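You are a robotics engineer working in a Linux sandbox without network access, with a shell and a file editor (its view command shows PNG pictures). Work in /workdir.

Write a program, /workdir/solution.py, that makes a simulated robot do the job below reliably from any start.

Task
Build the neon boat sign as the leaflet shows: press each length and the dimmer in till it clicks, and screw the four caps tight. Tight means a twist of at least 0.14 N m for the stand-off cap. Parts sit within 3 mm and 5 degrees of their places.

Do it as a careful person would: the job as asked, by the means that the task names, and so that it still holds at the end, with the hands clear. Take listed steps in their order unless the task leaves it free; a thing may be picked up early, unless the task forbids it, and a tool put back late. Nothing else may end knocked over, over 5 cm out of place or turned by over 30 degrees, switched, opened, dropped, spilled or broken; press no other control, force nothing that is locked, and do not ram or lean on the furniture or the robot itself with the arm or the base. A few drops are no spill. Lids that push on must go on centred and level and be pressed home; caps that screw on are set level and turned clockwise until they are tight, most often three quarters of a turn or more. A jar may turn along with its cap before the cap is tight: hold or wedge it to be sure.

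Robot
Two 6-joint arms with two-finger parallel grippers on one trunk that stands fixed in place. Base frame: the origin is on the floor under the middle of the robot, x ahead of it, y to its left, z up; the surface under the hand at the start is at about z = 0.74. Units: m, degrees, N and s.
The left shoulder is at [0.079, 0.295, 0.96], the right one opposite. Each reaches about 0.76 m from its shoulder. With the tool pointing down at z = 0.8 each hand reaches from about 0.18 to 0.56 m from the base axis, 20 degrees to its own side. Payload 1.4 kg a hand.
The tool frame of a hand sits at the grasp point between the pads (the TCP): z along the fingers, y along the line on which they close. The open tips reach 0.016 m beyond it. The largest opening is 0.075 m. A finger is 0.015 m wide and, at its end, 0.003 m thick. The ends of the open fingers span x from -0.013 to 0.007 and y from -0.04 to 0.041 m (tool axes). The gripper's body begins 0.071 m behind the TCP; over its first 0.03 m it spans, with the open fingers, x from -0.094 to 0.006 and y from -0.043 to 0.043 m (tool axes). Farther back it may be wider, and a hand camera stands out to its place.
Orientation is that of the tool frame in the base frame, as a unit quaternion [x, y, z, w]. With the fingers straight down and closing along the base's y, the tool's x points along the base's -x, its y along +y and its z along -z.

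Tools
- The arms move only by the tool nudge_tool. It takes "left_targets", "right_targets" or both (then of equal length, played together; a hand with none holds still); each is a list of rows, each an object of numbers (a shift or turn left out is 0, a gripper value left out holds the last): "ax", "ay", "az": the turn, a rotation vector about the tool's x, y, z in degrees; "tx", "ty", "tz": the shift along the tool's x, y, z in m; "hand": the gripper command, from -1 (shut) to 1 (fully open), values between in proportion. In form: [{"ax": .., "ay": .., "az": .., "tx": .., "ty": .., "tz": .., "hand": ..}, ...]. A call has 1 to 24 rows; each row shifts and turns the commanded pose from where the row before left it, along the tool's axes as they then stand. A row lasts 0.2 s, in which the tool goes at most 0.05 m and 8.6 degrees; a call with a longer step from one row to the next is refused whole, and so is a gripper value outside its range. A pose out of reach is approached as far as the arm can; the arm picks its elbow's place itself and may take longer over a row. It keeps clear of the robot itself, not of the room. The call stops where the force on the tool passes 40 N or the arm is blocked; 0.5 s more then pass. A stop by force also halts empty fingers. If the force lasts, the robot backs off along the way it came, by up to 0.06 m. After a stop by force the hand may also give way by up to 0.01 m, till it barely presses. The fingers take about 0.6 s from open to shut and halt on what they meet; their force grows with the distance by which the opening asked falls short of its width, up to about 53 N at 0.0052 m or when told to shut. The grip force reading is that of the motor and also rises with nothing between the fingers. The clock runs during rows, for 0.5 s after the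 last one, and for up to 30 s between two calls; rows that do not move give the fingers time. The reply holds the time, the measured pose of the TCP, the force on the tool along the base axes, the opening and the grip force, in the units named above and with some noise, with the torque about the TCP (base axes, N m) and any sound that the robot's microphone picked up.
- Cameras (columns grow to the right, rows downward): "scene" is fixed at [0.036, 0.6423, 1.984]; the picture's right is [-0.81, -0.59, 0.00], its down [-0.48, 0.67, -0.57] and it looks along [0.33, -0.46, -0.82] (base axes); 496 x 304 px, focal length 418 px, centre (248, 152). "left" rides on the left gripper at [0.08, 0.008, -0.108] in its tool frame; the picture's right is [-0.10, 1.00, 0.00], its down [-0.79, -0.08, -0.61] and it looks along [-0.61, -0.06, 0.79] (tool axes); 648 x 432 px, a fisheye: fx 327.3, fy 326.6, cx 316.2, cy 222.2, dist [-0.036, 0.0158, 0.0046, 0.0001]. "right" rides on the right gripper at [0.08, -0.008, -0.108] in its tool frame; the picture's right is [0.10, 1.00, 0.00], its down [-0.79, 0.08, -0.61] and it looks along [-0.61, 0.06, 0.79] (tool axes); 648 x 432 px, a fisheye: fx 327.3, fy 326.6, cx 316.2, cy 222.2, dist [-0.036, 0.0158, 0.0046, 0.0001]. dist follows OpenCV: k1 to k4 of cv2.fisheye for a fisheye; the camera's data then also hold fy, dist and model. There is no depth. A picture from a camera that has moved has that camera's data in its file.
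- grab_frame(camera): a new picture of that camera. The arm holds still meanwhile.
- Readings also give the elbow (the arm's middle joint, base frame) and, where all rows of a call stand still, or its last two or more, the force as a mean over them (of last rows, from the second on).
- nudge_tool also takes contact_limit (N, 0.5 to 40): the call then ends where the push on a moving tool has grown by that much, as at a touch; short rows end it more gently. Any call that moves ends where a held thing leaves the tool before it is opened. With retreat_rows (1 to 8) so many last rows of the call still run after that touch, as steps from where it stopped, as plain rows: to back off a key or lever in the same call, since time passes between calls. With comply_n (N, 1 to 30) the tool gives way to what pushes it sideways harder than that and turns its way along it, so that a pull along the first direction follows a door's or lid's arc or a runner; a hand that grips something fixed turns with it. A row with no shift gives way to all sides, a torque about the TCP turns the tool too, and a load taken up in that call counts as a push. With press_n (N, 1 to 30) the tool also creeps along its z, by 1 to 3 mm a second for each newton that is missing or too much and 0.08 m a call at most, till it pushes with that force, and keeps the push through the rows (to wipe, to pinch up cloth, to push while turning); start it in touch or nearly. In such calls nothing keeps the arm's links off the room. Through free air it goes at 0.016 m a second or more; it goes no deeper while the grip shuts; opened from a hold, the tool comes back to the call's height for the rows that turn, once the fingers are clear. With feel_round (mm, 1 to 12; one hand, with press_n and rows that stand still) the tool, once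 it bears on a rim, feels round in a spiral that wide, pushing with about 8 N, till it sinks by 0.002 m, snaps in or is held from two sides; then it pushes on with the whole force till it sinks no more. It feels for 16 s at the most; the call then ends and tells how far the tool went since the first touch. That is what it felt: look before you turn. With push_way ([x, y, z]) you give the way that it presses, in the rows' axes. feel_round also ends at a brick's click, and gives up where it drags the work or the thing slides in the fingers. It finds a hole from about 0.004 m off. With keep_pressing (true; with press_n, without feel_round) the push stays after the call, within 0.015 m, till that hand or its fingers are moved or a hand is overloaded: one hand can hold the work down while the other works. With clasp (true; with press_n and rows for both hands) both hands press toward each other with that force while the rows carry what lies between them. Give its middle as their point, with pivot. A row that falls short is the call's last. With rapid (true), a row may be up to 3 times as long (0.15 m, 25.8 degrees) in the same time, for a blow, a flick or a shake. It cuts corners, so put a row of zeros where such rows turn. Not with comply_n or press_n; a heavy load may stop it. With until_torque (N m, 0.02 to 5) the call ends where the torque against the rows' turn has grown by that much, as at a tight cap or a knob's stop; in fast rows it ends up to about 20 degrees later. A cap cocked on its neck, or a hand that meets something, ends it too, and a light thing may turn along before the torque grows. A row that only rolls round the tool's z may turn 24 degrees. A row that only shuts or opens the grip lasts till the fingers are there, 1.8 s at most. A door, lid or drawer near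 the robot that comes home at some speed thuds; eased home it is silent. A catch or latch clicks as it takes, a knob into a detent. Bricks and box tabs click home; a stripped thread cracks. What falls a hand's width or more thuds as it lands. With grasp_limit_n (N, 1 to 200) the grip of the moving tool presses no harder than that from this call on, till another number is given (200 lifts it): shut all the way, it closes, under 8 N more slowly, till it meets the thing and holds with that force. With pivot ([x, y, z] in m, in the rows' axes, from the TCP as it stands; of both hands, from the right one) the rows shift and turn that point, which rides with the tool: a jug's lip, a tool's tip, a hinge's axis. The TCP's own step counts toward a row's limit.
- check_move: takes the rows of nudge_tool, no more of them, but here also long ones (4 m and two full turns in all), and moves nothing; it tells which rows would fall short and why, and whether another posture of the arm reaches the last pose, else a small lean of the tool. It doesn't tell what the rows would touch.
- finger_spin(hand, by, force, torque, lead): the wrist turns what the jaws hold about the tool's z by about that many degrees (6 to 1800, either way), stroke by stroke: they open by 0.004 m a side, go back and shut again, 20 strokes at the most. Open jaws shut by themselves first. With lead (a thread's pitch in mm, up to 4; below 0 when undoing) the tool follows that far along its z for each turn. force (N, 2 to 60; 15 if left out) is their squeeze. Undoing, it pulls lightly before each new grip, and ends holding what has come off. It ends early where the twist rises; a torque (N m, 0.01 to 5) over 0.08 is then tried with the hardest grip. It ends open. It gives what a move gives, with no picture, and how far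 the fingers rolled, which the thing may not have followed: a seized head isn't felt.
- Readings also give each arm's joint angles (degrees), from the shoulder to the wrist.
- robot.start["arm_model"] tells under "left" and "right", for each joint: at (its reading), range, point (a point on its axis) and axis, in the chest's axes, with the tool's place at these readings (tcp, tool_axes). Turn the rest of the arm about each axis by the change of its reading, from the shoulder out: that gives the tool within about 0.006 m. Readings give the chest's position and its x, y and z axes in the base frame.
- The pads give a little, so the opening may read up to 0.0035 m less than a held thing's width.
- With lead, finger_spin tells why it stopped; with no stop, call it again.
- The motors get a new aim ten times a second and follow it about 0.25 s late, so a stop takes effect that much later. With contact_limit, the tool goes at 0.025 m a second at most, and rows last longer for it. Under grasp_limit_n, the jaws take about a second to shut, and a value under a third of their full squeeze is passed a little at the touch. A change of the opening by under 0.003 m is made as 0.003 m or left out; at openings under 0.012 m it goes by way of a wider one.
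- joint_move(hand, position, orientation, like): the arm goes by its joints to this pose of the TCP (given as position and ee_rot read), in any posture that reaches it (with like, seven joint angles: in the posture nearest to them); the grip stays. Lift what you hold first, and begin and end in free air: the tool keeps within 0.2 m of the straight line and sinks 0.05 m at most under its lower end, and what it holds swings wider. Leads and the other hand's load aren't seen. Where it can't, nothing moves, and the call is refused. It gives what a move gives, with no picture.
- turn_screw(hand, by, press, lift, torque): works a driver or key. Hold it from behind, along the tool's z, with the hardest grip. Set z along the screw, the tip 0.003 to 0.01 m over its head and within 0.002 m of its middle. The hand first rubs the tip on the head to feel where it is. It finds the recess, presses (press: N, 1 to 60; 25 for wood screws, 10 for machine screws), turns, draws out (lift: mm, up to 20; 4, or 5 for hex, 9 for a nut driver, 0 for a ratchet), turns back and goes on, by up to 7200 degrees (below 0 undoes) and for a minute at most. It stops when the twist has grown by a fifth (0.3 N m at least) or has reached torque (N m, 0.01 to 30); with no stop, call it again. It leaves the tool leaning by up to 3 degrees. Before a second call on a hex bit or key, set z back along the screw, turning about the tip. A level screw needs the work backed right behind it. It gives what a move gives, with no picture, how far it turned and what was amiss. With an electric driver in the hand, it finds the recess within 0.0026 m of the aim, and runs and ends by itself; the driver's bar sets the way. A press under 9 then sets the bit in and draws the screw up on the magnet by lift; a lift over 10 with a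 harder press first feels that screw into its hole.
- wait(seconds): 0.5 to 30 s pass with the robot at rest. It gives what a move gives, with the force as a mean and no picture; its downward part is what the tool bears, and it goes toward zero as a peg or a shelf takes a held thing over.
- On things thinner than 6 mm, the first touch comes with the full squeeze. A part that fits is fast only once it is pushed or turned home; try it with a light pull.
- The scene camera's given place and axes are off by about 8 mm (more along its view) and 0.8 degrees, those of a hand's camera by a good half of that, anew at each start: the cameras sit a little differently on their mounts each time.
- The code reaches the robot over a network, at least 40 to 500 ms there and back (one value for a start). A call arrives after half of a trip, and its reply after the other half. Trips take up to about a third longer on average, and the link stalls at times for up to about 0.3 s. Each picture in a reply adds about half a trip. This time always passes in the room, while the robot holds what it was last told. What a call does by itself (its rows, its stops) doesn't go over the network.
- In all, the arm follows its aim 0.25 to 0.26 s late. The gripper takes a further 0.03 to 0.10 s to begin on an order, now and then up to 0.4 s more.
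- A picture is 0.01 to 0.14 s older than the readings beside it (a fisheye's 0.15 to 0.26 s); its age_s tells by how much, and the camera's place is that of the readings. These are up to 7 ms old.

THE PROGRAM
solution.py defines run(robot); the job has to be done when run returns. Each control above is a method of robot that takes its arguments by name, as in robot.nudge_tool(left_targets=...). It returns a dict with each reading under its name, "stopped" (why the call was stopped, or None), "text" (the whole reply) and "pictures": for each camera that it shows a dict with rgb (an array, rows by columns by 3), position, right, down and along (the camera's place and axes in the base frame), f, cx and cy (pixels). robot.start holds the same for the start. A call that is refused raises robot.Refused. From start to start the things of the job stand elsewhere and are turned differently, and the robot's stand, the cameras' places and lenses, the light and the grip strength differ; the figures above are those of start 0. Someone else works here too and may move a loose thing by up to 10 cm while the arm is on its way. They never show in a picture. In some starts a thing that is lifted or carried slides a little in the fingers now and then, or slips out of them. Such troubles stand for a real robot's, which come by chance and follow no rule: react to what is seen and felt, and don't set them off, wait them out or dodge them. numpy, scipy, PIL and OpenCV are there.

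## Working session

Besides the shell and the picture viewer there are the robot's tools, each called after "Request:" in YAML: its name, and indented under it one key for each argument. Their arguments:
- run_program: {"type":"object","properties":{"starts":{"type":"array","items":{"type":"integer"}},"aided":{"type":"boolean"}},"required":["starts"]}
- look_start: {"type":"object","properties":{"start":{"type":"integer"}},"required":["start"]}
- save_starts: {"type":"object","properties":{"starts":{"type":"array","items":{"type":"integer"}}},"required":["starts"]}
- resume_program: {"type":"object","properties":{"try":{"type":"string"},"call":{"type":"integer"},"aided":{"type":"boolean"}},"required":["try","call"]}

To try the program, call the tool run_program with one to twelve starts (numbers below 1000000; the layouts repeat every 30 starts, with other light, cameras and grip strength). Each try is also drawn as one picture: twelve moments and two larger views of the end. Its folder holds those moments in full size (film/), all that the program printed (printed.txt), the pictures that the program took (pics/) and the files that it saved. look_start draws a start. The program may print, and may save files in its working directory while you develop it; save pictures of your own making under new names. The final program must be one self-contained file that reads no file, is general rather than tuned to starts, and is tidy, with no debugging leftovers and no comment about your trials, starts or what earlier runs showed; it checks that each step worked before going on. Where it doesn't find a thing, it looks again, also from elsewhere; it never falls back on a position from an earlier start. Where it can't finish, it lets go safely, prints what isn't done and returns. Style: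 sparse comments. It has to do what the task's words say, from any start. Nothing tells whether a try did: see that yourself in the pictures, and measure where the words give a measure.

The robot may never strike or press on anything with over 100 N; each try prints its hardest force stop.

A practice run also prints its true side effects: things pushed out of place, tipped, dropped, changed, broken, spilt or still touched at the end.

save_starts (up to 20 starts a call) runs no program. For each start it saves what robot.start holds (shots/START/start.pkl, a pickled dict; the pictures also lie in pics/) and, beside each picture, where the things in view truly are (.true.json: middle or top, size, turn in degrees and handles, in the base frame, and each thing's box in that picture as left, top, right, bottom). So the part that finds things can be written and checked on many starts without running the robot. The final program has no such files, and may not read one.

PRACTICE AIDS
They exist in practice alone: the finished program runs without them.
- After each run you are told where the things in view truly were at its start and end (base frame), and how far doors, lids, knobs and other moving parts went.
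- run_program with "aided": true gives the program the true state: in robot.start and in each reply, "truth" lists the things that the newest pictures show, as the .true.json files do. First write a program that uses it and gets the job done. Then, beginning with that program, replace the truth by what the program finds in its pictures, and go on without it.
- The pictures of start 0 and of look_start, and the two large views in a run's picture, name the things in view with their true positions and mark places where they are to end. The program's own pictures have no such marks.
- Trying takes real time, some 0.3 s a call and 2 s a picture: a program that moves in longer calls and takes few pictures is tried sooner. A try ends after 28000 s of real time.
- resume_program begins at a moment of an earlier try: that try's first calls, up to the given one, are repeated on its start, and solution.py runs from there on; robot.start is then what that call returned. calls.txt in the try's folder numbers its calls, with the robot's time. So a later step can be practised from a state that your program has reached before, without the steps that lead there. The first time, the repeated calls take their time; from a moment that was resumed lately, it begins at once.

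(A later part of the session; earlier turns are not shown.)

```bash
cd /workdir; cat src/40_arm.py src/50_bench.py
```

```text
# ---------------------------------------------------------------- the arms

# Joint offsets (degrees), then shift and turn of the arm's root and of its flange.
ERROR_MEAN = np.r_[np.zeros(8), -0.003, 0, -0.014, np.zeros(7)]
ERROR_SPREAD = np.r_[0.4, 0.6, 0.6, 2.5, 2, 0.7, np.array([9, 4, 3]) * MM, np.radians([0.2, 0.5, 0.5]),
                     np.array([8, 5, 7]) * MM, np.radians([0.7, 0.9, 4.5])]
SAG = np.array([0, 0.045, 0.022, 0.254, 0.607, 0])  # degrees per N m
BACKLASH = np.array([0.177, 0.097, 0.035, 0.057, 0.108, 0.066])
STIFFNESS = np.radians([80, 80, 80, 10, 10, 10])  # N m per degree
BIAS = np.array([0, -0.22, 0.05, -0.2, 0.04, 0])  # the middle of a joint's friction, degrees
JITTER = np.array([0.06, 0.14, 0.22, 0.13, 0.08, 0.1])  # how exactly a joint stops after a run
STICK = np.array([0.12, 0.17, 0.5, 0.15, 0.16, 0.1])  # and after a small step
LOW, HIGH = np.array([-100, -70, -68, -84, -78, -113]), np.array([100, 108, 74, 84, 78, 113])
ACROSS = 72  # how far an arm may swing in front of the trunk
SUBSETS, SHOULDER = grid(*[(0, 1)] * 6), np.eye(6)[1]
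MOST_LEAD = 9.9  # a joint that is led farther counts as blocked
PUSHES = grid(*[np.linspace(-0.35, 0.35, 15)] * 2, (-1,))
TOLERANCE = np.array([0.0005, 0.0005, 0.0012])
LOOSE = np.diag(1 / np.r_[0.001, 0.001, 0.001, np.radians([2.5, 2.5, 2])])


def sag(hand, q):
    torque = weight_torque(hand, q)
    return SAG * torque + np.array([0, 0, 0, 0.16, 0, 0]) * np.tanh(torque / 0.1)


def true_tool(hand, errors, sagged):
    root = pose(None, arm_root(hand))
    return root @ twist(errors[6:12]) @ inv(root) @ forward(hand, sagged + errors[:6]) @ twist(errors[12:])


class Arm:
    """One arm: knows its true pose from its calibration, and steers its joints through their friction."""

    def __init__(self, robot, hand):
        self.robot, self.hand = robot, hand
        self.errors, self.mount, self.gain = ERROR_MEAN.copy(), MOUNT[hand], np.ones(3)
        self.aim, self.adrift, self.sound = read_joints(hand, robot.start), True, ''
        self.low, self.high, self.trails = LOW.copy(), HIGH.copy(), np.zeros((2, 6, 3)).tolist()
        (self.low if hand == 'left' else self.high)[0] = -SIDE[hand] * ACROSS
        self.read(robot.start)

    def band(self, q):
        """How far a joint's reading trails its aim."""
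        load = abs(weight_torque(self.hand, q))
        return np.array([0.35, 0.06, 1.1, 1.12, 1.03, 0.8]) + load * (0, 0.15, 0, 0, 0, 0)

    def read(self, reply):
        reading = read_joints(self.hand, reply)
        self.q = reading - BACKLASH * np.clip(1.3 * (self.aim - reading) / self.band(reading), -1, 1)
        self.width, self.force = reply[self.hand + '_width'], np.array(reply[self.hand + '_ft_force'])
        self.reply = reply

    def tool_at(self, q):
        return true_tool(self.hand, self.errors, q + sag(self.hand, q))

    @property
    def tool(self):
        return self.tool_at(self.q)

    @property
    def clicked(self):
        return 'snap' in self.sound

    def sagged_joints(self, tools):
        root = pose(None, arm_root(self.hand))
        nominal = (root @ inv(twist(self.errors[6:12])) @ inv(root)) @ tools @ inv(twist(self.errors[12:]))
        return inverse(self.hand, nominal) - self.errors[:6]

    def joints(self, tools):
        """Joint angles for true tool poses; NaN for those out of reach."""
        sagged = self.sagged_joints(tools)
        q = sagged - sag(self.hand, sagged - sag(self.hand, sagged))
        q[~np.all((q > self.low) & (q < self.high), -1)] = np.nan
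        return q

    def near(self, tool, offset):
        """The shifted pose, leaned so that the sticky elbow need not turn on the way between the two."""
        q = self.sagged_joints(tool)
        leans = Rotation.from_rotvec(np.outer(np.linspace(-0.06, 0.06, 41), turn(2, np.nan_to_num(q[0]))[:, 1]))
        tools = pose(leans.as_matrix() @ tool[:3, :3], tool[:3, 3] + offset)
        bend = abs(self.joints(tools)[:, 2] - self.joints(tool)[2])
        return shifted(tool, offset) if np.isnan(bend).all() else tools[np.nanargmin(bend)]

    def send(self, aims, opening=None, opening_row=0, **options):
        """Plays joint aims as rows. A call that is cut short raises Trouble."""
        if self.adrift:
            self.jump(self.aim)
        rows, last = [], self.aim
        for aim in aims:
            for count in range(1, 200):
                poses = forward(self.hand, np.linspace(last, aim, count + 1))
                steps = untwist(inv(poses[:-1]) @ poses[1:])
                if norm(steps[:, :3]).max() < 0.048 and norm(steps[:, 3:]).max() < np.radians(8.4):
                    break
            rows += [dict(zip(('tx', 'ty', 'tz', 'ax', 'ay', 'az'), map(float, (*s[:3], *np.degrees(s[3:]))))) for s in steps]
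            last = aim
        if opening is not None:
            rows[opening_row]['hand'] = float(np.clip(2 * opening / WIDE_OPEN - 1, -1, 1))
        self.aim = last
        for first in range(0, len(rows), 24):
            try:
                reply = self.robot.nudge_tool(**{self.hand + '_targets': rows[first:first + 24]}, **options)
            except self.robot.Refused as refusal:
                reply = dict(self.reply, stopped=str(refusal), text='')
            self.sound += reply['text']
            if reply['stopped'] or 'out of reach' in reply['text']:
                self.aim, self.adrift = read_joints(self.hand, reply), True
                self.read(reply)
                raise Trouble(reply['stopped'] or 'a pose is out of reach')
        self.read(reply)

    def jump(self, q):
        """Moves by an absolute command, which also makes the aim known again."""
        tool, side = forward(self.hand, q), SIDE[self.hand]
        like = [-side * q[0], q[1], 0, q[2] + 90, q[3], side * q[4] + 90, -side * q[5]]
        self.adrift = False
        try:
            reply = self.robot.joint_move(hand=self.hand, position=tool[:3, 3].tolist(), like=[float(a) for a in like],
                                          orientation=Rotation.from_matrix(tool[:3, :3]).as_quat().tolist())
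        except self.robot.Refused:
            return
        self.aim = q
        self.sound += reply['text']
        self.read(reply)

    def lead(self, q, way):
        """The aim, less the angle, at which joints that turn this way come to rest."""
        back, forth = np.array([[np.median(seen[-25:]) for seen in side] for side in self.trails])
        return BIAS + way * (self.band(q) + BACKLASH) + (1 - way) / 2 * back + (1 + way) / 2 * forth

    def learn_friction(self, step):
        trail = self.aim - self.q - BIAS - np.sign(step) * (self.band(self.q) + BACKLASH)
        for j in np.flatnonzero((abs(step) > 1.2) & (abs(trail) < 0.8)):
            self.trails[int(step[j] > 0)][j].append(trail[j])

    def glide(self, path, opening=None, **options):
        """Follows joint poses, each joint led by its friction, and slows down at the end."""
        if not len(path) or np.isnan(path).any():
            raise Trouble('a pose is out of reach')
        aims, last, lead = [], self.q, self.aim - self.q
        for q in path:
            lead = np.where(abs(q - last) > 0.3, self.lead(q, np.sign(q - last)), lead)
            aims.append(q + lead)
            last, step = q, q - last
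        longest = max(abs(step).max(), 0.1)
        ending = [aims[-1] - step * rest / longest for rest in (5, 2, 0.6, 0, 0) if rest < longest]
        self.send(aims[:-1] + ending, opening, **options)
        self.learn_friction(step)
        self.adrift = abs(self.q - last).max() > 2.5
        if self.adrift: log('  ADRIFT',self.q-last) #dbg

    def miss(self, tool, q=None):
        now = self.tool_at(self.q if q is None else q)
        return np.r_[tool[:3, 3] - now[:3, 3], Rotation.from_matrix(tool[:3, :3] @ now[:3, :3].T).as_rotvec()]

    def step_to(self, tool, weights):
        """A joint move to a nearby pose, leaving still those joints whose jitter would do more harm than good."""
        def solve(parts, miss):
            return np.linalg.solve(np.swapaxes(parts, -1, -2) @ parts + np.eye(6) * 0.01, (miss @ parts)[..., None])[..., 0]

        jac, miss = weights @ np.radians(jacobian(self.hand, self.q)), weights @ self.miss(tool)
        steps = solve(jac * SUBSETS[:, None], miss)
        jitter = np.where(abs(steps) > 1.2, JITTER, STICK) * SUBSETS * norm(jac.T)
        best = (norm(steps @ jac.T - miss) ** 2 + norm(jitter) ** 2).argmin()
        step = steps[best] + solve(jac * SUBSETS[best], weights @ self.miss(tool, self.q + steps[best]))
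        return step * SUBSETS[best]

    def creep(self, step):
        """A short, slow move: takes up the slack in the joints that have to turn, then turns them together."""
        if not np.all((self.q + step > self.low - 2) & (self.q + step < self.high + 2)):
            raise Trouble('a pose is out of reach')
        way, middle = np.sign(step), self.lead(self.q, 0)
        start = self.q + np.where(way == 0, middle + 0.85 * (self.aim - self.q - middle), self.lead(self.q, way))
        start = np.where((way * (self.aim - start) > 0) & (abs(step) < 0.5), self.aim, start)
        aims = np.linspace(start, start + step, int(abs(step).max() / 1.2) + 2)
        self.send([*aims[int(abs(start - self.aim).max() < 0.6):], aims[-1]])
        self.learn_friction(step)

    def ease(self, tool, weights=LOOSE):
        self.creep(self.step_to(tool, weights))

    def settle(self, tool, weights=LOOSE, within=1.8, tries=4):
        """Creeps up on a nearby pose, till the weighted miss is small enough."""
        for _ in range(tries):
            if abs(weights @ self.miss(tool)).max() < within or not self.step_to(tool, weights).any():
                break
            self.ease(tool, weights)

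    def nod(self, q, depth):
        """The turn of the shoulder alone that lowers the tool so far: the one move that keeps to its line."""
        return SHOULDER * np.degrees(depth / -jacobian(self.hand, q)[2, 1])

    def raised(self, tool, height):
        q = self.joints(tool)
        if np.isnan(q).any():
            raise Trouble('a pose is out of reach')
        return self.tool_at(q - self.nod(q, height))

    def sink_to(self, tool, beyond):
        self.creep(self.nod(self.q, beyond - self.miss(tool)[2]))

    def aiming_weights(self, points):
        """Weighs a miss by what it does to these points, and hardly at all along the way that the shoulder lowers them."""
        levers = np.asarray(points) - self.tool[:3, 3]
        shifts = [np.c_[np.eye(3), np.cross(np.eye(3), lever).T] / TOLERANCE[:, None] for lever in levers]
        weights = np.concatenate(shifts + [np.eye(6)[3:] / np.radians(2)])
        way = unit(weights @ jacobian(self.hand, self.q)[:, 1])
        return weights - 0.7 * np.outer(way, way @ weights)

    def pushes(self, q, point, slants=PUSHES):
        """For pushes of various slants: the joints' leads for each newton downward, and the most newtons to be had."""
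        leads = slants @ jacobian(self.hand, q, point)[..., :3, :] / STIFFNESS
        return leads, MOST_LEAD / abs(leads).max(-1)

    def push(self, point, force):
        """Bears down on what the hand touches, at a slant if need be; tells whether the joints had that much to give."""
        leads, most = self.pushes(self.q, point)
        best = (np.minimum(most, force) - 8 * norm(PUSHES[:, :2]) ** 2).argmax()
        aim = self.q + leads[best] * min(most[best], force)
        self.send([*np.linspace(self.aim, aim, int(abs(aim - self.aim).max() / 2.5) + 2)[1:], aim])
        log('    push %.0f of %.0f slant'%(force,most[best]),PUSHES[best,:2],'F',self.force,'lead',self.aim-self.q,'w %.1f'%(self.width*1000),'snap' in self.sound) #dbg
        return most[best] >= force

    def grip(self, opening, **options):
        """Takes the strain off the joints, then moves the fingers."""
        try:
            self.send([self.q + self.lead(self.q, 0)] * 2, opening, -1, **options)
        except Trouble:
            self.send([self.aim], opening, **options)

    def look(self):
        reply = self.robot.grab_frame(camera=self.hand)
        shot, self.sound = reply['pictures'][self.hand], self.sound + reply['text']
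        self.gain = table_gain(shot['rgb'], self.gain)
        picture = Picture(shot, self.gain, self.mount, self.width)
        picture.q, picture.hand = self.q, self.hand
        picture.place(self.tool)
        return picture


class Calibration:
    """Finds the arms' errors and the board's place from pictures of the board."""

    def __init__(self, arms):
        self.arms, self.views, self.board = arms, [], flat_pose(0.45, 0, BOARD_Z, 90)

    def add(self, picture, fit):
        if not self.views:
            self.board = flat_pose(*fit.pose[:2, 3], BOARD_Z, yaw_of(fit.pose))
        floor = np.diag(np.r_[[0.0003] * 3, np.radians([0.07] * 3)] ** 2)
        weight = np.linalg.cholesky(np.linalg.inv(np.linalg.inv(fit.information + np.eye(6) * 10) + floor)).T
        self.views.append([picture.hand, picture.q + sag(picture.hand, picture.q), inv(fit.pose) @ picture.camera, weight])
        self.solve(3 if len(self.views) < 20 else 1)

    def move_board(self, seen):
        board = flat_pose(*seen[:2, 3], BOARD_Z, yaw_of(seen))
        for view in self.views:
            view[2] = inv(board) @ self.board @ view[2]
        self.board = board

    def solve(self, rounds):
        groups = {hand: [np.array(c) for c in zip(*(v[1:] for v in self.views if v[0] == hand))] for hand in self.arms}

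        def misses(hand, errors, board):
            q, cameras, weights = groups[hand]
            seen = cameras @ inv(self.arms[hand].mount)
            modelled = inv(flat_pose(*board[:2], BOARD_Z, board[2])) @ true_tool(hand, errors, q)
            spin = Rotation.from_matrix(modelled[:, :3, :3] @ np.swapaxes(seen[:, :3, :3], 1, 2)).as_rotvec()
            return (weights @ np.c_[modelled[:, :3, 3] - seen[:, :3, 3], spin][..., None])[..., 0]

        spread = np.r_[ERROR_SPREAD, ERROR_SPREAD, 0.1, 0.1, 20]
        for _ in range(rounds):
            x = np.concatenate([arm.errors for arm in self.arms.values()] + [self.board[:2, 3], [yaw_of(self.board)]])
            normal, gradient = np.eye(39), (x - np.r_[ERROR_MEAN, ERROR_MEAN, x[36:]]) / spread
            for number, hand in enumerate(self.arms):
                if not groups[hand]:
                    continue
                own = np.r_[18 * number:18 * number + 18, 36:39]
                values = np.array([misses(hand, v[:18], v[18:]) for v in x[own] + np.r_[[np.zeros(21)], np.diag(spread[own]) * 1e-4]])
                trust = np.repeat(1 / (1 + norm(values[0]) ** 2 / 100), 6)
                jac = (values[1:] - values[0]).reshape(21, -1) / 1e-4
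                normal[np.ix_(own, own)] += (jac * trust) @ jac.T
                gradient[own] += (jac * trust) @ values[0].ravel()
            x -= np.linalg.solve(normal, gradient) * spread
            for number, arm in enumerate(self.arms.values()):
                arm.errors = x[18 * number:18 * number + 18]
            self.board = flat_pose(*x[36:38], BOARD_Z, x[38])
# ---------------------------------------------------------------- the bench: what lies where, and where there is room


def hand_points():
    """Points along a finger's edges, and points on the rest of the hand."""
    front, back = FINGER_RINGS[:3, 1], FINGER_RINGS[:3, 2]
    rails = [*FINGER_RINGS[:3].swapaxes(0, 1), (2 * front + back) / 3, (front + 2 * back) / 3]
    edges = np.concatenate([resample(rail[i:i + 2], step) for rail in rails for i, step in ((0, 0.003), (1, 0.007))])
    body = [grid(np.linspace(-0.094, 0.008, 7), np.linspace(-0.045, 0.045, 6), (-0.071, -0.105)),
            grid(np.linspace(-0.052, 0.008, 4), (-0.04, 0.04), (-0.05,)),
            grid((-0.085, -0.005), (-0.04, 0.04), (-0.14, -0.2)),
            grid((0.03, 0.05), (-0.01, 0.01), (-0.11,))]
    return edges, np.concatenate(body)


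FINGER_POINTS, BODY_POINTS = hand_points()
CAMERA_POINTS = grid((-0.015, 0.015), (-0.015, 0.015), (-0.026, 0.002))
KNOB = turn(2, np.arange(0, 360, 30)) @ (0.009, 0, 0.022)


def fingers(opening):
    return np.concatenate([finger(FINGER_POINTS, side, opening) for side in (1, -1)])


def fixtures(place):
    """Footprints, in the part's frame, of the clips, stops or stud at a place."""
    shape = place.shape
    if shape.name == 'cap':
        return [grid((-0.003, 0.003), (-0.003, 0.003), (0,))]
    line, along = shape.line, tangents(shape.line)
    spots = [(line[0] - 0.002 * along[0], along[0], 0.001, 0.004), (line[-1] + 0.002 * along[-1], along[-1], 0.001, 0.004)]
    for clip in place.clips:
        way = along[norm(line[:, :2] - clip).argmin()]
        spots += [(np.r_[clip, 0] + side * (shape.width / 2 + 0.0018) * np.cross(UP, way), way, 0.004, 0.0012) for side in (1, -1)]
    return [at + grid((-long, long), (-wide, wide)) @ np.array([way, np.cross(UP, way)]) for at, way, long, wide in spots]


class Relief:
    """The heights of all that stands on the table, a millimetre to the cell."""

    def __init__(self, bench, without=None):
        self.fine = cv2.resize(bench.clutter(), None, fx=3, fy=3, interpolation=cv2.INTER_NEAREST)
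        layers = [(BOARD_Z, apply(bench.board, grid(*np.outer(BOARD_HALF, (-1, 1)), (0,))))]
        solids = [(t.pose, t.shape) for t in bench.things if t is not without]
        for place in bench.places:
            seat = bench.board @ place.seat
            layers += [(BOARD_Z + CLIP_HEIGHT, apply(seat, outline)) for outline in fixtures(place)]
            solids += [(seat, place.shape)] * (place.state != 'empty')
        for frame, shape in solids:
            rings = apply(frame, shape.rings)
            layers += [(rings[..., 2].max(), np.concatenate(pair)) for pair in zip(rings, rings[1:])]
            if shape.name == 'dimmer':
                layers.append((apply(frame, KNOB)[:, 2].max(), apply(frame, KNOB)))
        for top, outline in sorted(layers, key=lambda layer: layer[0]):
            cv2.fillConvexPoly(self.fine, cv2.convexHull(self.cells(outline)), float(top))
        self.fine = cv2.dilate(self.fine, np.ones((3, 3), np.uint8))
        self.coarse = cv2.dilate(self.fine, np.ones((19, 19), np.uint8))

    def cells(self, points):
        cells = np.rint((points[..., :2] - (TABLE[:2, 3] - TABLE_HALF)) / MM + 1).astype(np.int32)
        return np.clip(cells, 0, np.array(self.fine.shape[::-1], np.int32) - 1)

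    def room_below(self, layer, points):
        cells = self.cells(points)
        return (points[..., 2] - layer[cells[..., 1], cells[..., 0]]).min(-1)

    def clearance(self, arm, tools, opening):
        """How far the hand could sink from each pose; negative where it would touch something."""
        body = apply(tools, np.r_[BODY_POINTS, apply(arm.mount, CAMERA_POINTS)])
        tips = apply(tools, fingers(opening))
        return np.minimum(self.room_below(self.fine, tips), self.room_below(self.coarse, body) - 0.005)


class Bench:
    def __init__(self, calibration):
        self.calibration, self.places, self.things = calibration, make_places(), []
        self.cells = apply(TABLE, plane_points(TABLE_HALF, CELL))
        self.bare, self.open, self.pale = (np.zeros(self.cells.shape[:2], bool) for _ in range(3))

    @property
    def board(self):
        return self.calibration.board

    def off_board(self, points):
        return (abs(apply(inv(self.board), points)[..., :2]) - BOARD_HALF).max(-1)

    def is_on_table(self, points):
        cells = np.rint((points[..., :2] - TABLE[:2, 3] + TABLE_HALF) / CELL).astype(int)
        table = (self.bare | self.near_things(0.015)) & (self.off_board(self.cells) > 0)
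        return table[cells[..., 1].clip(0, len(table) - 1), cells[..., 0].clip(0, table.shape[1] - 1)].mean() > 0.95

    def near(self, things, radius):
        near = np.zeros(self.bare.shape, np.uint8)
        for thing in things:
            line = np.rint((apply(inv(TABLE) @ thing.pose, thing.shape.line)[:, :2] + TABLE_HALF) / CELL).astype(np.int32)
            cv2.polylines(near, [np.r_[line, line[-1:]]], False, 1, int((2 * radius + thing.shape.width) / CELL))
        return near > 0

    def near_things(self, radius, without=None):
        return self.near([thing for thing in self.things if thing is not without], radius)

    def remove(self, thing):
        self.bare |= self.near_things(0.008) & ~self.near_things(0.008, thing)
        self.open |= self.near_things(0.02) & ~self.near_things(0.02, thing)
        self.things.remove(thing)

    def forget(self, thing):
        self.bare &= ~self.near([thing], 0.003)
        self.things.remove(thing)

    def note(self, picture, stray=None):
        """Takes in what a picture shows of the table and of the parts on it, and of a stray part on the board."""
        at, clear = top_view(picture, 0)
        bare, floor, pale = (sample(picture.mask(colour), at) * clear > 0.9 for colour in ('table', 'floor', 'grey'))
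        self.bare, self.open, self.pale = self.bare | bare, self.open | bare | floor, self.pale | pale
        for thing in [t for t in self.things if is_gone(picture, t)]:
            self.remove(thing)
        found = find_parts(picture, list({p.shape: 0 for p in self.places}), self.off_board(self.cells) < 0.003)
        if stray and not any(t.shape.upright is stray and self.off_board(t.pose[:3, 3]) < 0.04 for t in found):
            placed = [Thing(p.shape, self.board @ p.seat) for p in self.places if p.state != 'empty' and tint(p.shape) == tint(stray)]
            found += find_parts(picture, [stray], (self.off_board(self.cells) > 0.03) | self.near(placed, 0.004), STRAY_Z)
        for new in found:
            same = [t for t in self.things if overlap(t, new)]
            if all(new.distance < t.distance + 0.03 for t in same):
                new.misfits = [place for t in same for place in t.misfits]
                self.things = [t for t in self.things if t not in same] + [new]

    def clutter(self):
        """Heights for what is neither table nor part: small things are low, large ones may be tall."""
        unknown = np.uint8(~self.open & ~self.near_things(0.02) & (self.off_board(self.cells) > 0.035))
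        unknown &= cv2.dilate(np.uint8(self.pale & ~self.open), disc(10))
        large = cv2.dilate(cv2.morphologyEx(unknown, cv2.MORPH_OPEN, disc(8)), disc(8)) & unknown & (self.cells[..., 0] > 0.55)
        return np.float32(TABLE_Z + 0.02 * cv2.morphologyEx(unknown, cv2.MORPH_OPEN, disc(1)) + 0.25 * large)

    def free_spots(self, shape, thing=None):
        """Poses on the table with room around the part, and a cost for those with little."""
        free = (self.bare | self.near_things(0.006)) & ~self.near_things(0.003, thing) & (self.off_board(self.cells) > 0)
        room = cv2.distanceTransform(cv2.morphologyEx(np.uint8(free), cv2.MORPH_CLOSE, disc(1)), cv2.DIST_L2, 3) * CELL
        cells = np.argwhere(room[::8, ::8] > 0.02)[:, ::-1] * 8
        yaws = [0] if shape.name == 'cap' else np.arange(0, 360, 30)
        at, yaw = np.repeat(cells * CELL - TABLE_HALF, len(yaws), 0), np.tile(yaws, len(cells))
        local = flat_pose(*at.T, 0, yaw)
        line = np.rint((apply(local, shape.line)[..., :2] + TABLE_HALF) / CELL).astype(int)
        least = room[line[..., 1].clip(0, room.shape[0] - 1), line[..., 0].clip(0, room.shape[1] - 1)].min(1) - shape.width / 2
        keep = (least > (0.021 if shape is not shape.upright else 0.016)) & (local[:, 0, 3] + TABLE[0, 3] < 0.68)
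        return TABLE @ local[keep], (0.05 - least[keep]).clip(0) ** 2 * 1200


def is_gone(picture, thing):
    at = picture.pixels(thing.pose, thing.shape.line[None] + 0.008 * UP)
    near = norm(thing.pose[:3, 3] - picture.camera[:3, 3]) < max(thing.distance + 0.05, 0.3)
    return near and (sample(cv2.erode(picture.mask('table'), disc(4)) * picture.clear, at) > 0.9).mean() > 0.4


def overlap(a, b):
    return norm(apply(a.pose, a.shape.line)[:, None] - apply(b.pose, b.shape.line)).min() < 0.011
```

```bash
cd /workdir; cat src/60_plan.py src/70_hands.py
```

```text
# ---------------------------------------------------------------- planning grasps

PITCHES = (-30, -15, 0, 12, 24, 33, 41, 47, 52)
PAD = np.array([(x, 0, z) for x, z in grid(np.arange(-20, 6.5, 0.5), np.arange(0, 16.1, 0.5)) if x > -4.5 - 0.9 * (16 - z)]) * MM
GAP = 0.0045  # between an open finger and the part
HOVER = 0.04
DRAG = np.array([0, 0.026, -0.007])  # rolls a length from its side onto its foot


class Grasps:
    """Tool poses in a part's frame, before and after the fingers have squared it up, with openings and costs."""

    def __init__(self, shape, askew=False):
        rolls, skews = ((0, -10, 10, -20, 20), (0, -16, 16, -30, 30)) if askew else ((0,), (0,))
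        if len(shape.line) == 1:
            sites, headings, skews = np.zeros((15, 3)), np.arange(0, 180, 12), (0,)
        else:
            line = resample(shape.line, 0.002)
            picks = np.unique(np.linspace(2, len(line) - 3, min(len(line) - 4, 25)).round().astype(int))
            sites, headings = line[picks], np.degrees(np.arctan2(*tangents(line)[picks, 1::-1].T))
        tips = (0.0025, 0.0058) if shape.radius < 0.04 else (0.0025,)
        site, about, pitch, roll, skew, tip = grid(range(len(sites)), (0, 180), PITCHES, rolls, skews, tips).T
        self.sites, headings, slant = sites[site.astype(int)], headings[site.astype(int)], np.sin(np.radians(abs(roll)))
        self.opening = (shape.width + 0.011 * np.sin(np.radians(abs(skew)))) / np.cos(np.radians(skew)) + 2 * GAP
        tip = np.maximum(tip, 0.0012 + ((self.opening - shape.width) / 2 + 0.0027) * slant)
        middles = {}
        for angle in PITCHES:
            pad = PAD @ (turn(1, -angle) @ DOWN).T
            middles[angle] = pad[pad[:, 2] < pad[:, 2].min() + 0.0065, 0].mean(), pad[:, 2].min()
        ahead, lowest = np.array([middles[angle] for angle in pitch]).T
        rise = (tip + shape.width / 2 * slant - 0.007) / np.cos(np.radians(roll)) - lowest
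        centre = pose(turn(2, headings), self.sites + 0.007 * UP)
        hand = pose(turn(2, about)) @ pose(turn(1, -pitch) @ DOWN, np.c_[-ahead, 0 * rise, rise])
        self.tools, self.squared = centre @ pose(turn(2, skew) @ turn(0, roll)) @ hand, centre @ hand
        off_centre = norm(self.sites - shape.line.mean(0))
        self.cost = (((pitch - 5) / 38) ** 2 + 2 * (pitch > 50) + (tip > 0.0055) + (skew / 14) ** 2 + (roll / 9) ** 2
                     + (off_centre / 0.06) ** 2 + grip_flaws(shape, self.sites))
        too_high = tip + shape.width * slant > max(shape.height - 0.0045, 0.0075)  # for the upper finger
        self.cost[too_high] += np.inf if shape.name == 'cap' else 3


def grip_flaws(shape, sites):
    """Costs for gripping in a tight bend or at the very end."""
    if len(shape.line) == 1:
        return 0
    line = resample(shape.line, 0.002)
    near = norm(sites[:, None] - line) < 0.008
    along = tangents(line)
    bend = np.array([angle_between(along[n][0], along[n][-1]) for n in near])
    return (bend / 40) ** 2 + 0.25 * (8 - near.sum(1)).clip(0) ** 1.5


grasps_for = functools.cache(Grasps)


@functools.cache
def touches_for(shape):
    """Poses in which the shut fingertips lie on a length's upper side, and leave it room to roll."""
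    heading, pitch, along = grid(np.arange(0, 360, 15), PITCHES, (-0.3, 0, 0.3)).T
    rot = turn(2, heading) @ turn(1, -pitch) @ DOWN
    points = apply(pose(rot), fingers(0))
    flat, early, late = (points @ turn(0, -angle)[:, 2] for angle in (0, 20, 60))
    rows, corner = np.arange(len(rot)), early.argmin(1)
    clear = (flat.min(1) > flat[rows, corner] - 0.001) & (late.min(1) > late[rows, corner] - 0.001)
    spots = np.c_[along * shape.line[-1, 0], 0.001 + 0.0025 * rot[:, 1, 0].clip(0), np.full(len(rot), 0.012)]
    tools = pose(rot, spots - points[rows, corner])
    return tools[clear], (((pitch - 5) / 38) ** 2 + 2 * abs(along))[clear]


@functools.cache
def pokes(opening):
    """Poses in which the fingertips stand about the origin; open ones stand on the x axis."""
    heading, pitch = grid((90, 270) if opening else np.arange(0, 360, 15), PITCHES).T
    rot = turn(2, heading) @ turn(1, -pitch) @ DOWN
    lowest = [p[p[:, 2] < p[:, 2].min() + 0.0005].mean(0) for p in apply(pose(rot), fingers(opening))]
    return pose(rot, -np.array(lowest)), (pitch / 30) ** 2


def ways_to_press(place):
    """Openings, and frames on a part's top, for pressing it from above: with a finger at each clip, or with both at one point."""
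    shape = place.shape
    a, b = place.clips if len(place.clips) == 2 else 0.72 * shape.line[[0, -1], :2]
    middle = shape.line[norm(shape.line[:, :2] - (a + b) / 2).argmin(), :2]
    ways = [(min(norm(b - a) - 0.003, WIDE_OPEN), (a + b) / 2), *[(0, middle)] * int(norm(middle - (a + b) / 2) < 0.005), (0, a), (0, b)]
    return [(opening, flat_pose(*at, shape.height, np.degrees(np.arctan2(*(b - a)[::-1])))) for opening, at in ways]


def weakness(arm, tools, wanted):
    """A cost for poses in which the arm cannot press hard."""
    cost, slants = np.zeros(wanted.shape), grid(*[(-0.25, 0, 0.25)] * 2, (-1,))
    most = arm.pushes(arm.sagged_joints(tools[wanted]), tools[wanted][:, :3, 3], slants)[1].max(-1)
    cost[wanted] = ((30 - most).clip(0) / 7) ** 2
    return cost


def strain(arm, tools, lift=HOVER):
    """A cost for joints near their limits and a hand near the body, at the poses or above them; infinite out of reach."""
    cost = 0
    for q in (arm.sagged_joints(tools), arm.sagged_joints(shifted(tools, lift * UP))):
        margin = np.nan_to_num(np.minimum(q - arm.low, arm.high - q), nan=-1)
        near = np.sum((1 - margin / (12, 12, 22, 12, 12, 12)).clip(0) ** 2, -1)
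        room = np.where(margin.min(-1) > 3, 1.0, 0.0)
        close = (room > 0) & (tools[..., 0, 3] < 0.36)
        room[close] = off_body(arm.hand, q[close])
        cost = np.maximum(cost, np.where(room > 0, 4 * near + (q[..., 5] / 130) ** 2 + 200 * (0.022 - room).clip(0), np.inf))
    return cost


def clearances(relief, arm, tools, openings, wanted):
    """The hand's clearance at the wanted poses, each with its opening."""
    room = np.full(wanted.shape, -1.0)
    openings = np.broadcast_to(openings, wanted.shape)
    for opening in np.unique(openings[wanted]):
        chosen = wanted & (openings == opening)
        room[chosen] = relief.clearance(arm, tools[chosen], opening)
    return room


def rate(relief, arm, tools, openings):
    cost = strain(arm, tools)
    return np.where(clearances(relief, arm, tools, openings, np.isfinite(cost)) > 0.0005, cost, np.inf)


def rate_seats(bench, relief, arm, place, holds):
    """For tool poses in the part's frame: the cost of seating it, the part's pose there, and how far short of home it stays."""
    shape = place.shape
    yaw, lean = grid(shape.turns, (0, -5, 5, -10, 10, -16, 16, -23, 23) if shape.on_side else (0,)).T
    slope = np.sin(np.radians(lean))
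    seats = bench.board @ place.seat @ pose(turn(2, yaw)) @ pose(turn(0, lean), np.c_[0 * slope, 3 * slope, 6 * abs(slope)] * MM)
    tools = seats @ holds[:, None]
    cost = strain(arm, tools) + 0.8 * (lean != 0) + (lean / 9) ** 2
    room = np.minimum(*(clearances(relief, arm, tools, shape.width + gap, np.isfinite(cost)) for gap in (0, 0.006)))
    short = (0.0008 - room).clip(0)
    cost = np.where(short < 0.0075, cost + (short > 0) + (short / 0.004) ** 2 + weakness(arm, tools, short < 0.0075), np.inf)
    best = cost.argmin(1)
    rows = np.arange(len(holds))
    return cost[rows, best], seats[best], short[rows, best]


def lever(place, sites):
    """How far a grip lies from the line between the clips."""
    return norm(sites[:, None, :2] - np.linspace(place.clips[0], place.clips[-1], 7)[2:-2]).min(1)


def diverse(cost, grasps, count):
    """Indices of cheap grasps that differ from one another."""
    chosen, cost = [], cost.copy()
    while len(chosen) < count and np.isfinite(cost.min()):
        chosen.append(cost.argmin())
        alike = np.einsum('ij,nij->n', grasps.tools[chosen[-1], :3, :3], grasps.tools[:, :3, :3]) > 2.9
        cost[alike] += 1.5
        cost[chosen[-1]] = np.inf
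    return chosen


def set_down(shape, hold):
    """The tool's pose, from a spot on the table, at which the held part or a finger meets the table."""
    points = np.r_[shape.points, apply(hold, fingers(shape.width + 0.003))]
    return shifted(hold, -points[:, 2].min() * UP)


class Move:
    """What an arm is to do with a loose part: 'seat' it, 'roll' it onto its foot, or 'carry' it to a spot on the table."""

    def __init__(self, kind, cost, arm, thing, hold, squared=None, opening=0, spot=None):
        self.kind, self.cost, self.arm, self.thing = kind, cost, arm, thing
        self.hold, self.squared, self.opening, self.spot = hold, squared, opening, spot


def cheapest(moves):
    return min((move for move in moves if move and np.isfinite(move.cost)), key=lambda move: move.cost, default=None)


class Planner:
    """Plans the next move that brings a loose part to its place."""

    def __init__(self, bench, arms, thing, place, failed=()):
        self.bench, self.arms, self.thing, self.place, self.failed = bench, arms, thing, place, failed
        self.relief, self.emptied = Relief(bench), Relief(bench, thing)
        self.final = grasps_for(place.shape)
        self.seat_costs = {arm: self.final.cost + self.seating(arm) for arm in arms}

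    def seating(self, arm):
        cost = rate_seats(self.bench, self.relief, arm, self.place, self.final.tools)[0]
        return cost + (lever(self.place, self.final.sites) / 0.025) ** 2

    def repeats(self, arm, holds):
        """A cost for holds like those that have failed."""
        gaps = [untwist(inv(move.hold) @ holds) / np.repeat((0.02, 0.4), 3) for move in self.failed if move.arm is arm]
        return sum(1.5 * np.exp(-norm(gap) ** 2) for gap in gaps)

    def best(self):
        if self.thing.shape is not self.place.shape:
            return self.roll(self.thing.pose) or self.carry(False)
        direct = None if is_raised(self.thing.pose) else cheapest(map(self.direct, self.arms))
        if direct and direct.cost < min(cost.min() for cost in self.seat_costs.values()) + 3.5:
            return direct
        return cheapest([direct, self.carry(True)]) or self.carry(False)

    def direct(self, arm):
        cost = rate(self.relief, arm, self.thing.pose @ self.final.tools, self.final.opening)
        cost += self.seat_costs[arm] + self.repeats(arm, self.final.tools)
        best = cost.argmin()
        return Move('seat', cost[best], arm, self.thing, self.final.tools[best], self.final.squared[best], self.final.opening[best])

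    def roll(self, lies):
        shape = self.thing.shape
        swept = apply(lies, shape.line[:, None] + np.outer(np.arange(0, 0.026, 0.004), (0, 1, 0)))
        if self.emptied.room_below(self.emptied.fine, swept.reshape(-1, 3)) < -0.002 or not self.bench.is_on_table(swept):
            return None
        holds, cost = touches_for(shape)
        tools = lies @ np.array([shifted(holds, t * DRAG) for t in (0, 0.5, 1, 1.2)])
        costs = {arm: cost + rate(self.emptied, arm, tools, 0).max(0) + self.repeats(arm, holds) for arm in self.arms}
        return cheapest(Move('roll', c.min(), arm, self.thing, holds[c.argmin()]) for arm, c in costs.items())

    def carry(self, last):
        """A move on the table: the last one before seating, or else one toward a handier spot."""
        shape, (spots, crowded) = self.thing.shape, self.bench.free_spots(self.thing.shape, self.thing)
        finals = [(arm, i) for arm in self.arms for i in diverse(self.seat_costs[arm], self.final, 4)]
        if not finals or not len(spots):
            return None
        if last:
            after = np.array([self.seat_costs[arm][i] + strain(arm, spots @ self.final.tools[i]) for arm, i in finals])
        else:
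            root = arm_root(min(finals, key=lambda f: self.seat_costs[f[0]][f[1]])[0].hand)
            after = (abs(norm(spots[:, :2, 3] - root[:2]) - 0.36)[None] / 0.05) ** 1.5
        worth = after.min(0) + crowded + 2 * norm(spots[:, :2, 3] - self.thing.pose[:2, 3])
        order = np.argsort(worth)[:np.isfinite(worth).sum()]
        spots, worth, follow = spots[order], worth[order], after.argmin(0)[order]
        grasps, options = grasps_for(shape, True), []
        for arm in self.arms:
            picks = rate(self.relief, arm, self.thing.pose @ grasps.tools, grasps.opening)
            picks += grasps.cost + self.repeats(arm, grasps.tools)
            for index in diverse(picks, grasps, 4):
                hold = set_down(shape, grasps.squared[index])
                cost = picks[index] + worth + strain(arm, spots @ hold)
                options += [(cost[s], arm, index, hold, s) for s in np.argsort(cost)[:150] if np.isfinite(cost[s])]
        for cost, arm, index, hold, s in sorted(options, key=lambda o: o[0]):
            checks = [(arm, hold)] + [(a, self.final.tools[i]) for a, i in finals[follow[s]:follow[s] + last]]
            if (all(self.emptied.clearance(a, shifted(spots[s] @ h, MM * UP), shape.width + 0.01) > 0 for a, h in checks)
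                    and (shape is shape.upright or self.roll(spots[s]))):
                return Move('carry', cost + 2.5, arm, self.thing, grasps.tools[index], grasps.squared[index],
                            grasps.opening[index], spots[s])
        return None
# ---------------------------------------------------------------- getting about and looking

HOME = np.array([0.0, 5, 5, 75, 0, 0])
GAZE = unit(np.array([0, -0.2, 1]))  # toward the free part of a hand's picture
VIEW_ANGLES = grid(np.arange(-90, 91, 15), np.arange(-30, 46, 7.5), np.arange(-24, 25, 12))


class Cell:
    """Both arms at the bench."""

    def __init__(self, robot):
        self.robot, self.arms = robot, {hand: Arm(robot, hand) for hand in SIDE}
        self.calibration = Calibration(self.arms)
        self.bench = Bench(self.calibration)
        self.busy, self.held, self.grasp, self.first_grasp = self.arms['left'], None, None, None
        self.board_in_doubt, self.misses, self.random = False, [], np.random.default_rng(0)

    def load(self, tools):
        return apply(tools @ inv(self.grasp), self.held.shape.points[::7])

    def route(self, arm, goal):
        """A joint path that keeps the hand and its load off the things on the table."""
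        def room(q):
            tools = arm.tool_at(q)
            below = np.where(off_body(arm.hand, q) > 0, relief.clearance(arm, tools, arm.width), -1.0)
            return np.minimum(below, relief.room_below(relief.fine, self.load(tools))) if self.held else below

        relief = Relief(self.bench)
        ends = np.array([arm.q, goal])
        first, last = np.minimum(room(ends) - 0.004, 0.03)
        for drawn in sorted(grid(*[(0, 0.2, 0.5, 1)] * 2), key=sum):
            path = np.r_[ends[:1], ends + drawn[:, None] * (HOME - ends) * (0, 1, 1, 1, 1, 0), ends[1:]]
            legs = [room(np.linspace(a, b, int(abs(b - a).max() / 2) + 2)).min() for a, b in zip(path, path[1:])]
            if legs[0] > first and legs[1] > min(max(first, last) + 0.03 * drawn.any(), 0.03) and legs[2] > last:
                break
        return [b for a, b in zip(path, path[1:]) if abs(b - a).max() > 0.01] or [goal]

    def park(self, arm):
        parked = HOME + (60 * SIDE[arm.hand], 0, 0, 0, 0, 0)
        if abs(arm.q - parked).max() > 5:
            arm.glide(self.route(arm, parked))

    def travel(self, arm, tools, opening=None):
        """Goes to the first of the poses and on through the others, with the other arm out of the way."""
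        goals = arm.joints(np.array(tools))
        if np.isnan(goals).any():
            raise Trouble('a pose is out of reach')
        self.busy = arm
        for other in self.arms.values():
            if other is not arm:
                self.park(other)
        arm.glide([*self.route(arm, goals[0]), *goals[1:]], opening)

    def view(self, arm, point, distance, wish=(0, -10, 0), room=0.04, rate_eyes=None):
        """Takes a picture of a point, with the tool's heading, pitch and roll near those wished for."""
        point = np.array(point, float)
        away = point - arm_root(arm.hand)
        heading, pitch, roll = VIEW_ANGLES.T
        rot = turn(2, np.degrees(np.arctan2(away[1], away[0])) + heading) @ turn(1, -pitch) @ turn(0, roll) @ DOWN @ arm.mount[:3, :3]
        eyes = point - distance * rot @ GAZE
        tools = pose(rot, eyes) @ inv(arm.mount)
        cost = strain(arm, tools, 0) + norm((VIEW_ANGLES - wish) / (45, 20, 20)) ** 2 + (rate_eyes(eyes) if rate_eyes else 0)
        cost[clearances(Relief(self.bench), arm, tools, WIDE_OPEN, np.isfinite(cost)) < room] = np.inf
        if not np.isfinite(cost.min()):
            return None
        self.travel(arm, [tools[cost.argmin()]], None if self.held else WIDE_OPEN)
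        return arm.look()

    def nearest_arm(self, point):
        return self.arms['left' if point[1] > 0 else 'right']

    def survey(self):
        """Looks over the table, and calibrates each camera on its fingers and each arm on the board."""
        pictures = []
        for arm in self.arms.values():
            side = SIDE[arm.hand]
            spots = ((0.36, 0.55), (0.6, 0.55), (0.6, 0.27), (0.33, 0.25), (0.3, 0), (0.47, 0))
            own = [p for p in (self.view(arm, (x, side * y, TABLE_Z), 0.37) for x, y in spots) if p]
            self.find_mount(arm, own)
            self.calibrate(arm, own)
            pictures += own
        for picture in pictures:
            picture.place(self.arms[picture.hand].tool_at(picture.q))
            self.bench.note(picture)

    def find_mount(self, arm, pictures):
        """Finds the camera on the hand; if the fingers do not stand out, it looks at them over more of the table."""
        for x, y in grid((0.55, 0.45, 0.65), (0.45, 0.3, 0.6)):
            mount = fit_mount(arm.hand, pictures) if pictures else None
            if mount is not None:
                arm.mount = mount
                for picture in pictures:
                    picture.set_mount(mount)
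                return
            pictures += filter(None, [self.view(arm, (x, SIDE[arm.hand] * y, TABLE_Z), 0.2)])
        raise Trouble('the %s camera does not show the fingers' % arm.hand)

    def add_board_view(self, picture):
        """Finds the board near where it is expected, or else anywhere."""
        picture.place(self.arms[picture.hand].tool_at(picture.q))
        fit = self.calibration.views and find_board_near(picture, self.bench.places, [self.bench.board])
        fit = fit or search_board(picture, self.bench.places)
        if fit:
            self.calibration.add(picture, fit)
        return bool(fit)

    def board_views(self, arm):
        for heading, x, y in grid((0, 40), (0.45, 0.38, 0.52), (-0.05, -0.18, 0.08)):
            picture = self.view(arm, (x, y, TABLE_Z), 0.34, (SIDE[arm.hand] * heading, -10, 0))
            if picture:
                yield picture
        raise Trouble('the board is nowhere to be seen')

    def find_board_again(self, arm):
        for picture in self.board_views(arm):
            fit = search_board(picture, self.bench.places)
            closer = fit and self.view(arm, fit.pose[:3, 3], 0.25)
            fit = closer and find_board_near(closer, self.bench.places, [fit.pose])
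            if fit:
                self.calibration.move_board(fit.pose)
                self.board_in_doubt = False
                self.bench.note(picture)
                return

    def calibrate(self, arm, pictures):
        side = SIDE[arm.hand]
        if not sum(self.add_board_view(p) for p in pictures[:-4:-1]):
            any(map(self.add_board_view, self.board_views(arm)))
        wishes = (((0, 0), (-50, 0, 0)), ((0.05, 0.05), (0, 25, 20)), ((0.03, -0.07), (0, 20, -20)),
                  ((-0.06, -0.04), (50, -10, 0)), ((-0.05, 0.07), (0, -15, 0)), ((0.02, 0.08), (70, 5, 0)))
        for (x, y), wish in wishes:
            picture = self.view(arm, self.bench.board[:3, 3] + (x, side * y, 0), 0.22, wish)
            if picture:
                self.add_board_view(picture)
```

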